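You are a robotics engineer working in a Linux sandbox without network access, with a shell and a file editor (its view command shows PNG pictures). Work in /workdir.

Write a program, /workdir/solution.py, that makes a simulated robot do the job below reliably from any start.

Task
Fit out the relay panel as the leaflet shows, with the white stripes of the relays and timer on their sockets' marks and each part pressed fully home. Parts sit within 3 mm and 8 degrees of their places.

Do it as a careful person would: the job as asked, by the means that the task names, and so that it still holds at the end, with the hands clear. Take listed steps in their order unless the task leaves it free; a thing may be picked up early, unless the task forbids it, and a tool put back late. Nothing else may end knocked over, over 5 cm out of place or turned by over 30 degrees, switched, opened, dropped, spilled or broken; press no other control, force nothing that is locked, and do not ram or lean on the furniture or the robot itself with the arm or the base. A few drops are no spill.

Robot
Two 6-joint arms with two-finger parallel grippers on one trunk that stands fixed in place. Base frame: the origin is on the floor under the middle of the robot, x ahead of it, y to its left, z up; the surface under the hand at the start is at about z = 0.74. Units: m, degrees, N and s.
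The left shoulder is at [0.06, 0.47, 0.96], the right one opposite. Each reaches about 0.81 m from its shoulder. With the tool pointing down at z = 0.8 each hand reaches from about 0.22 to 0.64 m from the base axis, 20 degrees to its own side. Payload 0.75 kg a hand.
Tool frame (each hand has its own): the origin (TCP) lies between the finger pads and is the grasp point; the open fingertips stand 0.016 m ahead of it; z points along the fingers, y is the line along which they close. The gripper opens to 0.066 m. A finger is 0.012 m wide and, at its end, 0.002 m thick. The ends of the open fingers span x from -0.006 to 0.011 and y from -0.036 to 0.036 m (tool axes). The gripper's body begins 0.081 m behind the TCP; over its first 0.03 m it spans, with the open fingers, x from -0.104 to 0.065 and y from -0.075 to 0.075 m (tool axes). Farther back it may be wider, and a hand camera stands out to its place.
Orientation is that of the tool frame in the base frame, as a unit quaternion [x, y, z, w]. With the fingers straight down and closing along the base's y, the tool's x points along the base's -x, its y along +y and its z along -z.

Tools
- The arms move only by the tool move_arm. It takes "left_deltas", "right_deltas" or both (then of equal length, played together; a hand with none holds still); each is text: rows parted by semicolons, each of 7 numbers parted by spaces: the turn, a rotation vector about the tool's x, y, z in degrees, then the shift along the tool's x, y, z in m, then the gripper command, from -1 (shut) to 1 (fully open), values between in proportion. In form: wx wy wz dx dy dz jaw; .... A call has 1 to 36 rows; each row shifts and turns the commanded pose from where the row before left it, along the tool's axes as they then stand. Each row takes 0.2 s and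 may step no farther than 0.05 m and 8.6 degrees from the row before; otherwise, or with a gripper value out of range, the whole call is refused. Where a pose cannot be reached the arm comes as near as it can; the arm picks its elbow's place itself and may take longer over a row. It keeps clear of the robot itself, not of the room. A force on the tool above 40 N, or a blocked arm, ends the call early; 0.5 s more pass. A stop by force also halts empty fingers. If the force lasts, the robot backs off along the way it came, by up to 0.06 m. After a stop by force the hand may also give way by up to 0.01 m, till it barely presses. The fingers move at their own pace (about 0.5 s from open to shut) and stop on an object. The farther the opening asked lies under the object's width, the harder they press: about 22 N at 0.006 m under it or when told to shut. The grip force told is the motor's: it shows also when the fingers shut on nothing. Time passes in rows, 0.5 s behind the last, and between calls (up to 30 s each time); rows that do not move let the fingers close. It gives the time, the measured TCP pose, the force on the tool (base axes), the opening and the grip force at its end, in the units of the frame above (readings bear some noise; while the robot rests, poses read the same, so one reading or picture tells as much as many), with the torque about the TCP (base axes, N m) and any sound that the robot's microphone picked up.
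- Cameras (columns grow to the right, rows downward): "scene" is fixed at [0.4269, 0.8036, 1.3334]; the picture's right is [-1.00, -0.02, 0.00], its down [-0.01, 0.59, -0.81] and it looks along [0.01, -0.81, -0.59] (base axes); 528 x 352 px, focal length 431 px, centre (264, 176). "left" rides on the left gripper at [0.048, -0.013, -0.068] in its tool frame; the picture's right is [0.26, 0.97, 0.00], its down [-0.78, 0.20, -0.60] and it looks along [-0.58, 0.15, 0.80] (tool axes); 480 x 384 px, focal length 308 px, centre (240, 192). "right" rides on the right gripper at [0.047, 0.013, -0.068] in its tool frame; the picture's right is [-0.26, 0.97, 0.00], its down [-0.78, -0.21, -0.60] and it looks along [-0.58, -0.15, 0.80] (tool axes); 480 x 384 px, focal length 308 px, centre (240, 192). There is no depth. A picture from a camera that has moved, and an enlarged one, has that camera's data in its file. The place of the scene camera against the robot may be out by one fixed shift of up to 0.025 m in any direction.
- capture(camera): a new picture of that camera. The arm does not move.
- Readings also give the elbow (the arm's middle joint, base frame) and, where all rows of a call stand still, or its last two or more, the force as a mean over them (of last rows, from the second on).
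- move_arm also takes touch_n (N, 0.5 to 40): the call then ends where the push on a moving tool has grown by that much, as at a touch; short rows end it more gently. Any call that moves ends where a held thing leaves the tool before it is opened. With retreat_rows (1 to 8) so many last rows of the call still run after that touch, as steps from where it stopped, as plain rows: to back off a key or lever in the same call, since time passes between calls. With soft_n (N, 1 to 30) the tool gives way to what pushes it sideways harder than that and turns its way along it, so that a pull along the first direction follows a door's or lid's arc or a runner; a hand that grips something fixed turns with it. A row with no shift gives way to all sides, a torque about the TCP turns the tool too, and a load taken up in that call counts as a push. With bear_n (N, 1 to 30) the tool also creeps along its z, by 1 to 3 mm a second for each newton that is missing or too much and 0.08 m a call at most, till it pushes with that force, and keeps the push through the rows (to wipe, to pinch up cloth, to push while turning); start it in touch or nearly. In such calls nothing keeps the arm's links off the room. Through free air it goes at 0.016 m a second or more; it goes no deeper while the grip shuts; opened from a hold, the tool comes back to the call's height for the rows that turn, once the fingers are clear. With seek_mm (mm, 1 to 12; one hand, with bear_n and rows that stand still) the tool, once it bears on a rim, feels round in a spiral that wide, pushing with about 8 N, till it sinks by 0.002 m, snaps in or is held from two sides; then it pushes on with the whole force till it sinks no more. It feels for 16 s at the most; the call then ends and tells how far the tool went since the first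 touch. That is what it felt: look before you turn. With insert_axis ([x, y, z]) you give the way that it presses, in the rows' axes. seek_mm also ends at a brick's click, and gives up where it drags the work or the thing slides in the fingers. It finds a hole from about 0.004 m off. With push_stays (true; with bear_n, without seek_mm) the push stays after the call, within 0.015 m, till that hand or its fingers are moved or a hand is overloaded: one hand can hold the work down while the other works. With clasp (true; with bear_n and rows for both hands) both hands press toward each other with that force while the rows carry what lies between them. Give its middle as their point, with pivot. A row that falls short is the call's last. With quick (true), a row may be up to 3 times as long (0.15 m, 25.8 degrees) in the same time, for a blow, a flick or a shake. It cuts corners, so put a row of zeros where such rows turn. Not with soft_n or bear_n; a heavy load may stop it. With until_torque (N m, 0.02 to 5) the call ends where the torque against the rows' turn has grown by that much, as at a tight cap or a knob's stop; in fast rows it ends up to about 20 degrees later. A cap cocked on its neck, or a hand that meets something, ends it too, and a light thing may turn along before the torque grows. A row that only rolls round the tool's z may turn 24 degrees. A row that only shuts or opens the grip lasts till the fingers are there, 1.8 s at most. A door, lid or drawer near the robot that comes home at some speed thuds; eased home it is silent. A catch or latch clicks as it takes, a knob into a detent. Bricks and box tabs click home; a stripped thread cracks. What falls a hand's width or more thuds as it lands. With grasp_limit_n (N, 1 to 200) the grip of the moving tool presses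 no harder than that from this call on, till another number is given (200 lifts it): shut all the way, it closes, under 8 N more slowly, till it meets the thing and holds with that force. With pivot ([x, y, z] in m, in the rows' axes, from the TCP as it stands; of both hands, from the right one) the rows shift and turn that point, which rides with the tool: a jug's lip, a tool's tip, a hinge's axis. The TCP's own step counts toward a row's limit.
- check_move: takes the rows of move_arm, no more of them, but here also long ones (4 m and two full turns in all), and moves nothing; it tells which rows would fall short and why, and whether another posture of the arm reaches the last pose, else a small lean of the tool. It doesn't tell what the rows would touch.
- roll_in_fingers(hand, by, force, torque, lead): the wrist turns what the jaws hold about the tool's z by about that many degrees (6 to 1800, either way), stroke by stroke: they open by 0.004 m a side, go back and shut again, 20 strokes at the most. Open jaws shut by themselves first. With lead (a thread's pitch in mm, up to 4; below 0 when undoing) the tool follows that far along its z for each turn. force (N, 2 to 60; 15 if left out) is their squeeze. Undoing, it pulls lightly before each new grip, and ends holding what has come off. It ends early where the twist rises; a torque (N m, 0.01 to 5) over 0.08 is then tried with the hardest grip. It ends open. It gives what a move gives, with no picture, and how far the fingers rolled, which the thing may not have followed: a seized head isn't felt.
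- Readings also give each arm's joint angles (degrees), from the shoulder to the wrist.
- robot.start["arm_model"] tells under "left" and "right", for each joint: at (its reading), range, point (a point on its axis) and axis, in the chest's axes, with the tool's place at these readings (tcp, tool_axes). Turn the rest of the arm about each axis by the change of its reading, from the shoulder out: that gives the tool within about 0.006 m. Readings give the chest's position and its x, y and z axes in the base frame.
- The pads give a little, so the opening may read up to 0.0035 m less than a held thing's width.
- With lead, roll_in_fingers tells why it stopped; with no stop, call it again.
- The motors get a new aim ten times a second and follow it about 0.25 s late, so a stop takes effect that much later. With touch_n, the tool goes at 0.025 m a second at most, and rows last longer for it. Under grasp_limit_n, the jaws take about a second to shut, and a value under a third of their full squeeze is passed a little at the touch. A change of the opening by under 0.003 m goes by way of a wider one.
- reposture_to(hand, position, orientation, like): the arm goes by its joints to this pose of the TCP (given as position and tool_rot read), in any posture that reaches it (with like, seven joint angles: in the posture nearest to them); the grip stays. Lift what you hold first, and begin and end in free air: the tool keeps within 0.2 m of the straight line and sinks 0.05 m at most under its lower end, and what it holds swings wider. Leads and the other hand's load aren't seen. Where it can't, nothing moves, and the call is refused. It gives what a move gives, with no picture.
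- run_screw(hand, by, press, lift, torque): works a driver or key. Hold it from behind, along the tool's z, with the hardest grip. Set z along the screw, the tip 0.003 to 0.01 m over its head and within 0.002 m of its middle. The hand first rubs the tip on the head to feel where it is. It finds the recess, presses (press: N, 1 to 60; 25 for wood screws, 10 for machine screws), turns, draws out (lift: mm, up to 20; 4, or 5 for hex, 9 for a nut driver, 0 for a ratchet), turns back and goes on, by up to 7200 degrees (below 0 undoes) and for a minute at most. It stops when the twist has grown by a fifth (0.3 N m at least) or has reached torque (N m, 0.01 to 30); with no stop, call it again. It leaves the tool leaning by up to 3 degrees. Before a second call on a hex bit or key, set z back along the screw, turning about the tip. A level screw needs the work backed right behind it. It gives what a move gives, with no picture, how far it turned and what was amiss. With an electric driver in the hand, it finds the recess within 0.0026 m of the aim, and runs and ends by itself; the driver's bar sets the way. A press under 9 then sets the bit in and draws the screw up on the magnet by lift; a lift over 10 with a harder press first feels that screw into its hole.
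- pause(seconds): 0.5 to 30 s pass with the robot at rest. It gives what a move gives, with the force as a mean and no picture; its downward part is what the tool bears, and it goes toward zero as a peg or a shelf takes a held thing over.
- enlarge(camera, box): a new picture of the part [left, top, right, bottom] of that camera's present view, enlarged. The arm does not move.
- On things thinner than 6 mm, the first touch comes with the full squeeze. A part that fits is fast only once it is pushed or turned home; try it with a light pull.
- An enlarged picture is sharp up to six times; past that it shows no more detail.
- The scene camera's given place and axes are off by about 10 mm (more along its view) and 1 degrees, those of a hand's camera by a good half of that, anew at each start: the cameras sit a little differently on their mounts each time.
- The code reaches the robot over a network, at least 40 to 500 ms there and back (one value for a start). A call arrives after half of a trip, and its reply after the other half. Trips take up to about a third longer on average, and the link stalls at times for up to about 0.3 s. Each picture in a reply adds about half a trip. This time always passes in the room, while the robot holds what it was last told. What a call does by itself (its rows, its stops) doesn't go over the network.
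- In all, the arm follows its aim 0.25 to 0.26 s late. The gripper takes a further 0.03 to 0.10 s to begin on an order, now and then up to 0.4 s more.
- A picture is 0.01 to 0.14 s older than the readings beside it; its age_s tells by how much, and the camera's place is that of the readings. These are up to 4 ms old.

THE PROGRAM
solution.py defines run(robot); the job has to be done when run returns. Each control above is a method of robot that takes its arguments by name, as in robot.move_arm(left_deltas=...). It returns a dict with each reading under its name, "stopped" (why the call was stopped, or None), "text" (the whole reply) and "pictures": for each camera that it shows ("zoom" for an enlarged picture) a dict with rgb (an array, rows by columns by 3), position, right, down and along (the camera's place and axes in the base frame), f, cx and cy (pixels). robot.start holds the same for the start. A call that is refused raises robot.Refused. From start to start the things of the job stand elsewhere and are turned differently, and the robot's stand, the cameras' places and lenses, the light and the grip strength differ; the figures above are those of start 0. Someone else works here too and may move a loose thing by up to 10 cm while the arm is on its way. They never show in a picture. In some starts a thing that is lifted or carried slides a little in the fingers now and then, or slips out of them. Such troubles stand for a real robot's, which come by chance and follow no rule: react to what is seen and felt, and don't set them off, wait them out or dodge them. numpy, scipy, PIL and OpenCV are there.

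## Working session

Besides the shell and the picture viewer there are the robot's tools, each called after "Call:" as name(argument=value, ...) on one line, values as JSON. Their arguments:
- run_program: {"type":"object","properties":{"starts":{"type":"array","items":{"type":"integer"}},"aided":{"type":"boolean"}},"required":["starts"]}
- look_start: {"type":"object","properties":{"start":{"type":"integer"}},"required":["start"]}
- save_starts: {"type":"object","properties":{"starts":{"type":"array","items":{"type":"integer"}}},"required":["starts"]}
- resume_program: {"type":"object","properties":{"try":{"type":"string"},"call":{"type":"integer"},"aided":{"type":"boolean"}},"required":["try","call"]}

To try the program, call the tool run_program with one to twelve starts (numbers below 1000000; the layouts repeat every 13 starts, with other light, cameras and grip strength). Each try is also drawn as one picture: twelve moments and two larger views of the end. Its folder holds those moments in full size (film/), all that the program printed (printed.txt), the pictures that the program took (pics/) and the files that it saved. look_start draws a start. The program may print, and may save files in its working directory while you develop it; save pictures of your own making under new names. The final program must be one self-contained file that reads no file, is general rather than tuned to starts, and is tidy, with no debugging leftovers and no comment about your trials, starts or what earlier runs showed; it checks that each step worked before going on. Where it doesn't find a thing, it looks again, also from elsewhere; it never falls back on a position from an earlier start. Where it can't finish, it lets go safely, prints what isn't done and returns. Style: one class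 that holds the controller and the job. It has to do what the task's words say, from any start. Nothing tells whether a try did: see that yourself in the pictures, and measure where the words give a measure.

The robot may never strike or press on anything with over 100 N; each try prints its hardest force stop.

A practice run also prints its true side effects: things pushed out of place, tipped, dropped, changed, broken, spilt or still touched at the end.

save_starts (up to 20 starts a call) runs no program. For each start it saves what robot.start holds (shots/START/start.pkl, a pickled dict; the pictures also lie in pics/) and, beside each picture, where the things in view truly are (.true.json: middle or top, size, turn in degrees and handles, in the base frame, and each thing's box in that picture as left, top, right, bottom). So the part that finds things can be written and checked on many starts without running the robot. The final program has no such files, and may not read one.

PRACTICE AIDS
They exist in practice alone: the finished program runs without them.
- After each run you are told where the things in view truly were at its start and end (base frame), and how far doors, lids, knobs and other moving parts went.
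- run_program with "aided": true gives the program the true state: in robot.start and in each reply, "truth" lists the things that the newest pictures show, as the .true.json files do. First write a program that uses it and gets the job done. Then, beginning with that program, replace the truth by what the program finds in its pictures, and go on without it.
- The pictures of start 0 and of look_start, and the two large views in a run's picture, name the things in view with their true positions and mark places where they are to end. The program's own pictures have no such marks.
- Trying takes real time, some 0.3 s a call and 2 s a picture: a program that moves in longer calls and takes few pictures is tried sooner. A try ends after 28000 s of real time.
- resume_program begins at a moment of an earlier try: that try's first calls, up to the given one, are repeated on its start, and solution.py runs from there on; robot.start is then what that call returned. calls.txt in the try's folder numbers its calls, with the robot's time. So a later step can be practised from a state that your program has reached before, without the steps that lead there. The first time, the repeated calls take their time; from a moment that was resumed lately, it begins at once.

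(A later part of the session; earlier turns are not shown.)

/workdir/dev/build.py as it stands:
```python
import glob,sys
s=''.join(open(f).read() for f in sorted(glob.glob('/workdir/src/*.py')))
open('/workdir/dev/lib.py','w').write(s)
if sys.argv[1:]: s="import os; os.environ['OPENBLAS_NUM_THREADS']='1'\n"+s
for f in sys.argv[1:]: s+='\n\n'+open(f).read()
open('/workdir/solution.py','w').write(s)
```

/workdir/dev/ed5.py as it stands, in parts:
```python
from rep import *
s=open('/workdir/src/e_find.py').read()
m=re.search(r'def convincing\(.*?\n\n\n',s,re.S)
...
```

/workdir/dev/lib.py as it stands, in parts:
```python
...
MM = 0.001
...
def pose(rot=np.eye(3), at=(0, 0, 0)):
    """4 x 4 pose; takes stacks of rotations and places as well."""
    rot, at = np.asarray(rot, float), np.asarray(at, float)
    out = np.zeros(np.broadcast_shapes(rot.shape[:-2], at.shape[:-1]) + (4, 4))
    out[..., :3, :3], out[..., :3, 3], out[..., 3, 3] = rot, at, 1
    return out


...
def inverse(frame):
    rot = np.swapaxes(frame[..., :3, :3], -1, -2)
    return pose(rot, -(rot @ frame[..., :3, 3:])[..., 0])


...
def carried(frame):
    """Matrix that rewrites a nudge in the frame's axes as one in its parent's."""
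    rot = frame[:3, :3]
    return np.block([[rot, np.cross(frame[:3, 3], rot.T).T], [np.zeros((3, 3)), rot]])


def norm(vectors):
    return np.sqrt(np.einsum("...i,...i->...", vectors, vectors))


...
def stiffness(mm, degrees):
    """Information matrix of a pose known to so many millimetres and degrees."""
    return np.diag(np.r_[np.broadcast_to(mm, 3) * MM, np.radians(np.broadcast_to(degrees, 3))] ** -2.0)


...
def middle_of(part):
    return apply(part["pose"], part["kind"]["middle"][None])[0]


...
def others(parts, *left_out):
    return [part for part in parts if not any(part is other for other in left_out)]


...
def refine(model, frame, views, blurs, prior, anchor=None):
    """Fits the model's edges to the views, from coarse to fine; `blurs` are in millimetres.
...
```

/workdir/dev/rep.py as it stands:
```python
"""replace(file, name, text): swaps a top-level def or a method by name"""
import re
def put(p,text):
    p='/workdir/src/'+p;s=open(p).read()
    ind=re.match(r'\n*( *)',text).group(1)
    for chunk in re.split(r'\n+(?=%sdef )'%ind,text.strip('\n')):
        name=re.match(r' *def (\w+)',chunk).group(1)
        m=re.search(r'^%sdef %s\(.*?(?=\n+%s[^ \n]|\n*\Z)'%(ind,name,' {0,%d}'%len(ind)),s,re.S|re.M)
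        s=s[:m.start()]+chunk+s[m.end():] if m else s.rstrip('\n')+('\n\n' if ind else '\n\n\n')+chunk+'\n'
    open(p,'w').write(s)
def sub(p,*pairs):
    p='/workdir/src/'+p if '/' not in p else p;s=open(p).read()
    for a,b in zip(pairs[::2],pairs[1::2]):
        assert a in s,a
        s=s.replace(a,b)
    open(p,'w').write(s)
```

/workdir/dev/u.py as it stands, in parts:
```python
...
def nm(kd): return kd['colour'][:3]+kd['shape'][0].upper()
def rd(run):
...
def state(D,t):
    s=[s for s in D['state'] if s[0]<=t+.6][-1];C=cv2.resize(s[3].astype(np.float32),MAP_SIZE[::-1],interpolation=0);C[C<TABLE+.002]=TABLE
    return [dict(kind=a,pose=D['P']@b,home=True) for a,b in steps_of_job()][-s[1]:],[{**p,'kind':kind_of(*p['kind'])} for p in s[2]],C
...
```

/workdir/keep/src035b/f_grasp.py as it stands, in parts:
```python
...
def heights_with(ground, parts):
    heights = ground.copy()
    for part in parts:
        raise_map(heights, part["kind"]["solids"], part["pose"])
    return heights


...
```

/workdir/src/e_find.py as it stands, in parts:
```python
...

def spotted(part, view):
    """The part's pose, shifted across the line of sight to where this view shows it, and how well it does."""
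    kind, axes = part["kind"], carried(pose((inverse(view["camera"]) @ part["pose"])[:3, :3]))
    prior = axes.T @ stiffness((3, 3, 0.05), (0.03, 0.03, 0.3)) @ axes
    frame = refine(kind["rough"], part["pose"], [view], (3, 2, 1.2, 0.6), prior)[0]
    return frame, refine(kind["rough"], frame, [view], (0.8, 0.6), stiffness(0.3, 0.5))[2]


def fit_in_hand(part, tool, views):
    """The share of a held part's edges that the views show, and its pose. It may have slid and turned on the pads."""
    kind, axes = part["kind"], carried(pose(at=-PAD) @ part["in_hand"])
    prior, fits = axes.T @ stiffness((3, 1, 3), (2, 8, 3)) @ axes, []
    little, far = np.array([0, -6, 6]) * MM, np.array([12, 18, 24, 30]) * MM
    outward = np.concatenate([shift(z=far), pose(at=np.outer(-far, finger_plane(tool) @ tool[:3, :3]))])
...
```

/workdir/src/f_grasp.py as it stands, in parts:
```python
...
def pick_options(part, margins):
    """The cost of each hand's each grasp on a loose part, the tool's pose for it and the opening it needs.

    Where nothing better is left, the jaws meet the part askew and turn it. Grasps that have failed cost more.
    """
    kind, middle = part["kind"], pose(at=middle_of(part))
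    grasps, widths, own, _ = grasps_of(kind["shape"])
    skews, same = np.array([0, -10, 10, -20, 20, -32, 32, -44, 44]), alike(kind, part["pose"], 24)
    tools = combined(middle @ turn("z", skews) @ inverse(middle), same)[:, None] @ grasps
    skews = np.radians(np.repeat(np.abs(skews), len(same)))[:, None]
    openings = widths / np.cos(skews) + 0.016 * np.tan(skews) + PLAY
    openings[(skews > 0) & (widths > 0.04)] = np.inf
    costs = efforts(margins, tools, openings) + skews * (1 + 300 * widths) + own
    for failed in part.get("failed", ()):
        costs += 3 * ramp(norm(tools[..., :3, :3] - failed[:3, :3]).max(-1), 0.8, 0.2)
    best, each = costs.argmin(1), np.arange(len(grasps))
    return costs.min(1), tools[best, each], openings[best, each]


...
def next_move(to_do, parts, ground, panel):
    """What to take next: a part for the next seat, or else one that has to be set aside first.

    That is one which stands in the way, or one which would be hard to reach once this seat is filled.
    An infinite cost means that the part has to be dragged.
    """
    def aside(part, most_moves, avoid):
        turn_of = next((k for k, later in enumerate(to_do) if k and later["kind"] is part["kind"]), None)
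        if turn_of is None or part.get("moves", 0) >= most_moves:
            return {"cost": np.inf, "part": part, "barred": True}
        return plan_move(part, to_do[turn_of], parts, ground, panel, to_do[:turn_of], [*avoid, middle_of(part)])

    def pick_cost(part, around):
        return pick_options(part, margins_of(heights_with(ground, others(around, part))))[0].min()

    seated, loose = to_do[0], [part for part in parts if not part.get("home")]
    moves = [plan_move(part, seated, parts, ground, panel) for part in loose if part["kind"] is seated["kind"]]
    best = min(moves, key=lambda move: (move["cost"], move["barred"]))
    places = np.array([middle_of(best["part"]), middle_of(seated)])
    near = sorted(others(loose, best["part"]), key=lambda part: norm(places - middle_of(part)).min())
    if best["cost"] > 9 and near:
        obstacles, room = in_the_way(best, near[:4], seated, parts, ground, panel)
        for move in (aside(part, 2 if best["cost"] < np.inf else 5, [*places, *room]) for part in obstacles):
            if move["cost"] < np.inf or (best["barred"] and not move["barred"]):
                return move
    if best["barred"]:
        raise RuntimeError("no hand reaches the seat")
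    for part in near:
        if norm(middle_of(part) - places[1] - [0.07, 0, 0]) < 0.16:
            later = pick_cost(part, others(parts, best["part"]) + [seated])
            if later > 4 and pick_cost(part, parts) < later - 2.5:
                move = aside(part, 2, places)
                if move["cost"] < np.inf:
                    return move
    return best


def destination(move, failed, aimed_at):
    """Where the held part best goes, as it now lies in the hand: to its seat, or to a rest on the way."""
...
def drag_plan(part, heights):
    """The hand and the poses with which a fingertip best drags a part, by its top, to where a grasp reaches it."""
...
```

```bash
cd /workdir/dev && python3 - <<'EOF'
from rep import *
put('e_find.py','''
def spotted(part, view):
    """The part's pose, shifted across the line of sight to where this view shows it, and how well it does."""
    kind, axes = part["kind"], carried(pose((inverse(view["camera"]) @ part["pose"])[:3, :3]))
    prior, fits = axes.T @ stiffness((3, 3, 0.05), (0.03, 0.03, 0.3)) @ axes, []
    for step in np.array([(0, 0), (7, 0), (-7, 0), (0, 7), (0, -7)]) * MM:
        start = pose(at=view["camera"][:3, :2] @ step) @ part["pose"]
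        frame = refine(kind["rough"], start, [view], (3, 2, 1.2, 0.6), prior)[0]
        fits.append((frame, refine(kind["rough"], frame, [view], (0.8, 0.6), stiffness(0.3, 0.5))[2]))
        if fits[0][1] > 0.68:
            break
    return max(fits, key=lambda fit: fit[1])
''')
EOF
cat > t_y.py <<'EOF'
from u import *
import u
src=open('/workdir/src/f_grasp.py').read()
for variant in (0,1):
    if variant: exec(src.replace('openings[(skews > 0) & (widths > 0.04)] = np.inf','openings[(skews > 0) & (widths > 0.04) | (skews > .5) & (widths > .02)] = np.inf'),u.__dict__)
    for r,t in(('037_start131',930),('036_start118',932)):
        D=rd(r);todo,parts,C=state(D,t);G=np.maximum(heights_with(D['fx'],[p for p in parts if p.get('home')]),C)
        for k in range(5):
            m=u.next_move(todo,parts,G,D['P']);p=m['part'];p['moves']=p.get('moves',0)+1
            print(variant,r,nm(p['kind']),'%.1f'%m['cost'],m.get('hand'),(middle_of(p)*1e3).round(),end=' ')
            if m['cost']==np.inf:
                h,path=u.drag_plan(p,heights_with(G,others(parts,p)));p['pose']=path[-1]@inverse(path[0])@p['pose'];print('drag to',(middle_of(p)*1e3).round())
            else:
                print('open %.0f w %.0f'%(m['opening']*1e3,m['width']*1e3))
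                if p['kind'] is todo[0]['kind']: break
                parts=others(parts,p)
EOF
python3 t_y.py
```

```text
0 037_start131 yelP inf None [639.  99. 746.] drag to [681. 127. 746.]
0 037_start131 yelP 15.7 left [681. 127. 746.] open 55 w 31
0 036_start118 yelP inf None [640.  99. 744.] drag to [654. 106. 744.]
0 036_start118 yelP inf None [654. 106. 744.] drag to [640.  99. 744.]
0 036_start118 yelP inf None [640.  99. 744.] drag to [654. 106. 744.]
0 036_start118 yelP inf None [654. 106. 744.] drag to [640.  99. 744.]
0 036_start118 yelP inf None [640.  99. 744.] drag to [654. 106. 744.]
1 037_start131 yelP inf None [639.  99. 746.] drag to [653. 106. 746.]
1 037_start131 yelP inf None [653. 106. 746.] drag to [667. 148. 746.]
1 037_start131 yelP inf None [667. 148. 746.] drag to [681. 155. 746.]
1 037_start131 yelP inf None [681. 155. 746.] drag to [667. 148. 746.]
1 037_start131 yelP inf None [667. 148. 746.] drag to [681. 155. 746.]
1 036_start118 yelP inf None [640.  99. 744.] drag to [654. 106. 744.]
1 036_start118 yelP inf None [654. 106. 744.] drag to [640.  99. 744.]
1 036_start118 yelP inf None [640.  99. 744.] drag to [654. 106. 744.]
1 036_start118 yelP inf None [654. 106. 744.] drag to [640.  99. 744.]
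1 036_start118 yelP inf None [640.  99. 744.] drag to [654. 106. 744.]
```

```bash
cd /workdir/dev && python3 - <<'EOF'
from rep import *
sub('f_grasp.py','''    openings[(skews > 0) & (widths > 0.04)] = np.inf
''','''    openings[skews > np.radians(np.select([widths > 0.04, widths > 0.02], [0, 25], 45))] = np.inf
''',
'''    Where nothing better is left, the jaws meet the part askew and turn it. Grasps that have failed cost more.
''','''    Where nothing better is left, the jaws meet the part askew and turn it; the wider it is, the less they can.
    Grasps that have failed cost more.
''',
'''    for part in near:
        if norm(middle_of(part) - places[1] - [0.07, 0, 0]) < 0.16:
            later = pick_cost(part, others(parts, best["part"]) + [seated])
            if later > 4 and pick_cost(part, parts) < later - 2.5:
                move = aside(part, 2, places)
                if move["cost"] < np.inf:
                    return move
    return best
''','''    for part in near:
        if (best["cost"] == np.inf and norm(middle_of(part) - places[0]) < 0.12) or shut_in_later(part):
            move = aside(part, 2, places)
            if move["cost"] < np.inf:
                return move
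    return best
''',
'''    seated, loose = to_do[0], [part''','''    def shut_in_later(part):
        if norm(middle_of(part) - middle_of(seated) - [0.07, 0, 0]) > 0.16:
            return False
        later = pick_cost(part, others(parts, best["part"]) + [seated])
        return later > 4 and pick_cost(part, parts) < later - 2.5

    seated, loose = to_do[0], [part''',
'''    An infinite cost means that the part has to be dragged.
''','''    An infinite cost means that the part has to be dragged; its neighbours are set aside before that.
''')
EOF
cat > t_y.py <<'EOF'
from u import *
for r,t in(('037_start131',930),('036_start118',932),('035_start105',0),('030_start92',0)):
    if not t: t=[int(l.split()[0]) for l in open(f'/workdir/runs/{r}/log.txt') if 'MOVE yellow' in l][0]
    D=rd(r);todo,parts,C=state(D,t);G=np.maximum(heights_with(D['fx'],[p for p in parts if p.get('home')]),C)
    for k in range(6):
        m=next_move(todo,parts,G,D['P']);p=m['part'];p['moves']=p.get('moves',0)+1
        print(r,nm(p['kind']),'%.1f'%m['cost'],m.get('hand'),(middle_of(p)*1e3).round(),end=' ')
        if m['cost']==np.inf:
            h,path=drag_plan(p,heights_with(G,others(parts,p)));p['pose']=path[-1]@inverse(path[0])@p['pose'];print('drag to',(middle_of(p)*1e3).round())
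        else:
            p['in_hand']=inverse(m['grasp']);p['pose']=destination(m,[],[])['pose']
            print('open %.0f w %.0f'%(m['opening']*1e3,m['width']*1e3),'->',(middle_of(p)*1e3).round())
            if p['kind'] is todo[0]['kind']: break
EOF
python3 t_y.py; grep -h " drag " ../runs/03[0567]_*/log.txt /dev/null -H | cut -c9-90
```

```text
037_start131 bluP 6.9 left [686. 189. 758.] open 39 w 31 -> [330.  32. 759.]
037_start131 greR 6.1 left [533. 114. 774.] open 41 w 33 -> [306. -32. 774.]
037_start131 yelP inf None [639.  99. 746.] drag to [681. 239. 746.]
037_start131 yelP 11.4 left [681. 239. 746.] open 42 w 31 -> [300.  88. 759.]
036_start118 bluP 6.9 left [685. 189. 758.] open 39 w 31 -> [330.  32. 759.]
036_start118 greR 6.1 left [533. 113. 774.] open 41 w 33 -> [306. -34. 774.]
036_start118 yelP inf None [640.  99. 744.] drag to [668. 239. 744.]
036_start118 yelP inf None [668. 239. 744.] drag to [647. 337. 744.]
036_start118 yelP 8.3 left [647. 337. 744.] open 39 w 31 -> [368. 102. 746.]
035_start105 bluP 6.9 left [686. 188. 758.] open 39 w 31 -> [330.  32. 759.]
035_start105 greR 6.1 left [534. 113. 774.] open 41 w 33 -> [306. -32. 774.]
035_start105 yelP inf None [640.  99. 745.] drag to [682. 239. 745.]
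035_start105 yelP 11.4 left [682. 239. 745.] open 42 w 31 -> [300.  88. 759.]
030_start92 bluP 6.9 left [686. 189. 758.] open 39 w 31 -> [330.  32. 759.]
030_start92 greR 6.1 left [533. 113. 774.] open 41 w 33 -> [306. -32. 774.]
030_start92 yelP inf None [638.  99. 746.] drag to [687. 239. 746.]
030_start92 yelP 10.6 left [687. 239. 746.] open 42 w 31 -> [300.  88. 759.]
030_start89/log.txt:1633 drag left [597.8 76.7 799.2] [457.8 216.7 799.2]
030_start92/log.txt:877 drag left [627.5 100.5 768.5] [669.5 156.5 768.5]
030_start92/log.txt:2540 drag left [433.7 48.7 770.9] [419.7 -28.3 770.9]
035_start105/log.txt:905 drag left [629.5 98.5 767.2] [671.5 133.5 767.2]
036_start112/log.txt:993 drag left [695.5 88.9 809.2] [604.5 32.9 809.2]
036_start118/log.txt:932 drag left [631.5 90.5 766.2] [645.5 97.5 766.2]
036_start118/log.txt:967 drag left [633.5 100.5 768. ] [668.5 121.5 768. ]
037_start122/log.txt:1042 drag right [684. -90. 774.2] [ 628. -139. 774.2]
037_start122/log.txt:1155 drag right [683.8 -96.2 771.8] [ 620.8 -159.2 771.8]
037_start131/log.txt:930 drag left [627.5 100.5 768.2] [669.5 128.5 768.2]
```

```bash
cd /workdir && ls dev src keep && wc -l src/* && cat dev/final.py
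```

```text
dev:
__pycache__
build.py
carve.py
ed1.py
ed2.py
ed3.py
ed4.py
ed5.py
edge0.py
final.py
fitfinger.py
fitfinger2.py
fitpanel.py
fitparts.py
fitstation.py
g_old.py
insp.pkl
kfit.py
kfit2.py
kin.py
lg.sh
lib.py
mk_survey.py
mk_sv.py
mkresume.py
mont.py
ortho.py
p31.py
p32.py
p33.py
p34.py
panel.pkl
ph3_0.pkl
ph3_1.pkl
pu.py
reorder.py
rep.py
sfm.pkl
sfm.py
sfm2.pkl
sm.sh
surv.py
surv2.py
sv
t_92.py
t_a.py
t_b.py
t_cal.py
t_clut.py
t_drift.py
t_exam.py
t_find.py
t_gap.py
t_id.py
t_k.py
t_more.py
t_moved.py
t_ms.py
t_mv.py
t_ortho.py
t_panel.py
t_ph.py
t_ph2.py
t_ph3.py
t_ph4.py
t_plan.py
t_raw.py
t_rel.py
t_rel2.py
t_sag.py
t_seat.py
t_show.py
t_sk.py
t_tmp.py
t_views.py
t_votes.py
t_y.py
u.py
x_base.py
x_close.py
x_drag.py
x_fine.py
x_ins.py
x_pop.py
x_rel.py
x_state.py
x_survey.py
x_tmp.py

keep:
src027
src030
src035
src035b
src036
src037

src:
a_geom.py
b_models.py
c_vision.py
d_arm.py
d_map.py
e_find.py
e_plan.py
f_grasp.py
g_control.py
   201 src/a_geom.py
   138 src/b_models.py
   236 src/c_vision.py
   173 src/d_arm.py
   124 src/d_map.py
   312 src/e_find.py
    86 src/e_plan.py
   306 src/f_grasp.py
   708 src/g_control.py
  2284 total
"""src -> solution.py without the logging hooks"""
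import glob,re,ast,sys
s=''.join(open(f).read() for f in sorted(glob.glob('/workdir/src/*.py')))
s=re.sub(r'\n    def (note|seen)\(self, \*\w+\):\n        pass\n','',s)
s=re.sub(r'^ +self\.(note|seen)\(.*\n','',s,flags=re.M)
T=ast.parse(s)
open(sys.argv[1] if sys.argv[1:] else '/workdir/solution.py','w').write(s)
for i,l in enumerate(s.splitlines()):
    if len(l)>120 or l!=l.rstrip(): print('long',i+1)
loads={n.id for n in ast.walk(T) if isinstance(n,ast.Name) and isinstance(n.ctx,ast.Load)}|{n.attr for n in ast.walk(T) if isinstance(n,ast.Attribute) and isinstance(n.ctx,ast.Load)}
for n in ast.walk(T):
    if isinstance(n,ast.FunctionDef):
        if n.name not in loads: print('unused def',n.name)
        ld={m.id for m in ast.walk(n) if isinstance(m,ast.Name) and isinstance(m.ctx,ast.Load)}
        for v in {m.id for m in ast.walk(n) if isinstance(m,ast.Name) and isinstance(m.ctx,ast.Store)}|{a.arg for a in n.args.args}:
            if v not in ld and v!='_': print('unused var',n.name,v)
    if isinstance(n,ast.Attribute) and isinstance(n.ctx,ast.Store) and n.attr not in loads: print('unused attr',n.attr)
for n in T.body:
    if isinstance(n,ast.Assign):
        for m in ast.walk(n.targets[0]):
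            if isinstance(m,ast.Name) and m.id not in loads: print('unused const',m.id)
import builtins
st={n.id for n in ast.walk(T) if isinstance(n,ast.Name) and isinstance(n.ctx,ast.Store)}|{n.name for n in ast.walk(T) if isinstance(n,(ast.FunctionDef,ast.ClassDef,ast.ExceptHandler))}|{n.arg for n in ast.walk(T) if isinstance(n,ast.arg)}|{(n.asname or n.name) for n in ast.walk(T) if isinstance(n,ast.alias)}
print('undefined',{n.id for n in ast.walk(T) if isinstance(n,ast.Name)}-st-set(dir(builtins)),len(s.splitlines()),'lines')
```

```bash
cd /workdir && python3 dev/build.py dev/x_base.py && cat dev/x_base.py && diff -r keep/src037 src
```

```text
import pickle,time,traceback
cv2.setNumThreads(1)
np.set_printoptions(precision=1,suppress=True,linewidth=200)
U=np.array([1e3]*3+[57.3]*3)
def kind_named(n):
    if 'timer' in n: return kind_of('relay','grey')
    if 'fuse cover' in n: return kind_of('cover','grey')
    for s in('fuse','plug','relay'):
        if n.endswith(s): return kind_of(s,n.split()[0])
def nm(kd): return kd['colour'][:3]+kd['shape'][0].upper()
class Dev(PanelFitter):
    def __init__(s,robot):
        s.logf=open('log.txt','w');s.df=open('data.pkl','wb');s.n=0;s.now=[];s.calls=0;s.t0=time.time()
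        class R:
            def __getattr__(_,n):
                f=getattr(robot,n)
                if n in('start','Refused'): return f
                def g(**k):
                    s.calls+=1;r=f(**k)
                    if n in('capture','enlarge'): t=r.get('truth') or [];s.now=t['things'] if isinstance(t,dict) else t
                    if r.get('heard'): s.note('heard',r['heard'])
                    return r
                return g
        super().__init__(R())
    def note(s,*w):
        if w[0]=='step': return s.save('state',s.reading['time'],w[1],[{**p,'kind':(p['kind']['shape'],p['kind']['colour'])} for p in s.parts],s.clutter[::2,::2].astype(np.float16))
        if 'MISHAP' in str(w[0]) and not isinstance(w[1],RuntimeError): w=(*w,[l for l in traceback.format_exc().splitlines() if 'File' in l][-4:])
        if str(w[0]).startswith('===='): w=(*w[:-1],w[-1]*1e3,'call',s.calls,'cpu %.0f real %.0f'%(time.process_time(),time.time()-s.t0))
        print('%.0f'%s.reading['time'],*['%.2f'%x if isinstance(x,(float,np.floating)) else ' '.join(str(x).split()) for x in w],file=s.logf,flush=True)
        if s.reading['time']>LIMIT and str(w[0]).startswith('===='): raise SystemError('time')
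    def save(s,*x): pickle.dump(x,s.df);s.df.flush()
    def look(s,*a,**k):
        v=super().look(*a,**k);v['n']=s.n;s.n+=1
        s.save('view',{**v,'truth':s.now,'t':s.reading['time'],'rgb':cv2.imencode('.png',v['rgb'])[1].ravel(),'free':cv2.imencode('.png',v['free'])[1].ravel()});return v
    def find_panel(s):
        V=super().find_panel();s.save('cal',s.panel,[(v['camera'],v['balance']) for v in V],s.errors,s.mounts,s.sightings);return V
    def seen(s,what,f,V,g,fits=None):
        P=s.panel;d=P[:3,3]-[round((P[0,3]-.03)/.05)*.05+.03,round((P[1,3]-.01)/.05)*.05+.01,.74]
        c=[t for t in s.now if kind_named(t['name']) is f['kind']];o=''
        if c: t=min(c,key=lambda t:norm(t['centre']+d-middle_of(f)));o=('err',(middle_of(f)-t['centre']-d)*1e3,'tilt',t['tilt'],int(np.degrees(np.arccos(f['pose'][2,2].clip(-1,1)))),'yaw',t['yaw'],int(np.degrees(np.arctan2(-f['pose'][1,1],-f['pose'][0,1]))))
        s.note(what,[v['n'] for v in V],nm(f['kind']),'g',f['grade'],'o',f['outline'],*(('from',nm(g['kind']),g['grade'],fits[0]['grade'],len(fits)) if fits else ()),'moved',(middle_of(f)-middle_of(g))*1e3,int(norm(offset(g['pose'],f['pose'])[3:])*57.3),*o,f.get('stripe',''))
        s.save('fit',what,[(v['n'],v['camera']) for v in V],f['kind']['shape'],f['kind']['colour'],f['pose'],(g['kind']['shape'],g['kind']['colour'],g['pose']))
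    def play(s,h,o,**k):
        a=s.aim[h];r=super().play(h,o,**k);s.save('move',h,np.array([a,*o]),s.read_pose(h),s.tool(h),s.reading[h+'_wrist_force'],s.reading['time'],s.opening(h))
        if not r: s.note('stop' if k else 'STOPPED',str(s.reading['stopped'])[:110],[l for l in s.reading['text'].split('\n') if 'short' in l])
        return r
LIMIT=3500
def run(robot):
    s=Dev(robot)
    try: s.fit_out()
    except Exception: s.note([l for l in traceback.format_exc().splitlines() if 'File' in l][-4:],traceback.format_exc().splitlines()[-1])
    s.note('END cpu %.0f real %.0f'%(time.process_time(),time.time()-s.t0),'home',sum(bool(p.get('home')) for p in s.parts))
diff -r keep/src037/e_find.py src/e_find.py
253,255c253,260
<     prior = axes.T @ stiffness((3, 3, 0.05), (0.03, 0.03, 0.3)) @ axes
<     frame = refine(kind["rough"], part["pose"], [view], (3, 2, 1.2, 0.6), prior)[0]
<     return frame, refine(kind["rough"], frame, [view], (0.8, 0.6), stiffness(0.3, 0.5))[2]
---
>     prior, fits = axes.T @ stiffness((3, 3, 0.05), (0.03, 0.03, 0.3)) @ axes, []
>     for step in np.array([(0, 0), (7, 0), (-7, 0), (0, 7), (0, -7)]) * MM:
>         start = pose(at=view["camera"][:3, :2] @ step) @ part["pose"]
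>         frame = refine(kind["rough"], start, [view], (3, 2, 1.2, 0.6), prior)[0]
>         fits.append((frame, refine(kind["rough"], frame, [view], (0.8, 0.6), stiffness(0.3, 0.5))[2]))
>         if fits[0][1] > 0.68:
>             break
>     return max(fits, key=lambda fit: fit[1])
diff -r keep/src037/f_grasp.py src/f_grasp.py
85c85,86
<     Where nothing better is left, the jaws meet the part askew and turn it. Grasps that have failed cost more.
---
>     Where nothing better is left, the jaws meet the part askew and turn it; the wider it is, the less they can.
>     Grasps that have failed cost more.
93c94
<     openings[(skews > 0) & (widths > 0.04)] = np.inf
---
>     openings[skews > np.radians(np.select([widths > 0.04, widths > 0.02], [0, 25], 45))] = np.inf
189c190
<     An infinite cost means that the part has to be dragged.
---
>     An infinite cost means that the part has to be dragged; its neighbours are set aside before that.
199a201,206
>     def shut_in_later(part):
>         if norm(middle_of(part) - middle_of(seated) - [0.07, 0, 0]) > 0.16:
>             return False
>         later = pick_cost(part, others(parts, best["part"]) + [seated])
>         return later > 4 and pick_cost(part, parts) < later - 2.5
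> 
213,218c220,223
<         if norm(middle_of(part) - places[1] - [0.07, 0, 0]) < 0.16:
<             later = pick_cost(part, others(parts, best["part"]) + [seated])
<             if later > 4 and pick_cost(part, parts) < later - 2.5:
<                 move = aside(part, 2, places)
<                 if move["cost"] < np.inf:
<                     return move
---
>         if (best["cost"] == np.inf and norm(middle_of(part) - places[0]) < 0.12) or shut_in_later(part):
>             move = aside(part, 2, places)
>             if move["cost"] < np.inf:
>                 return move
```

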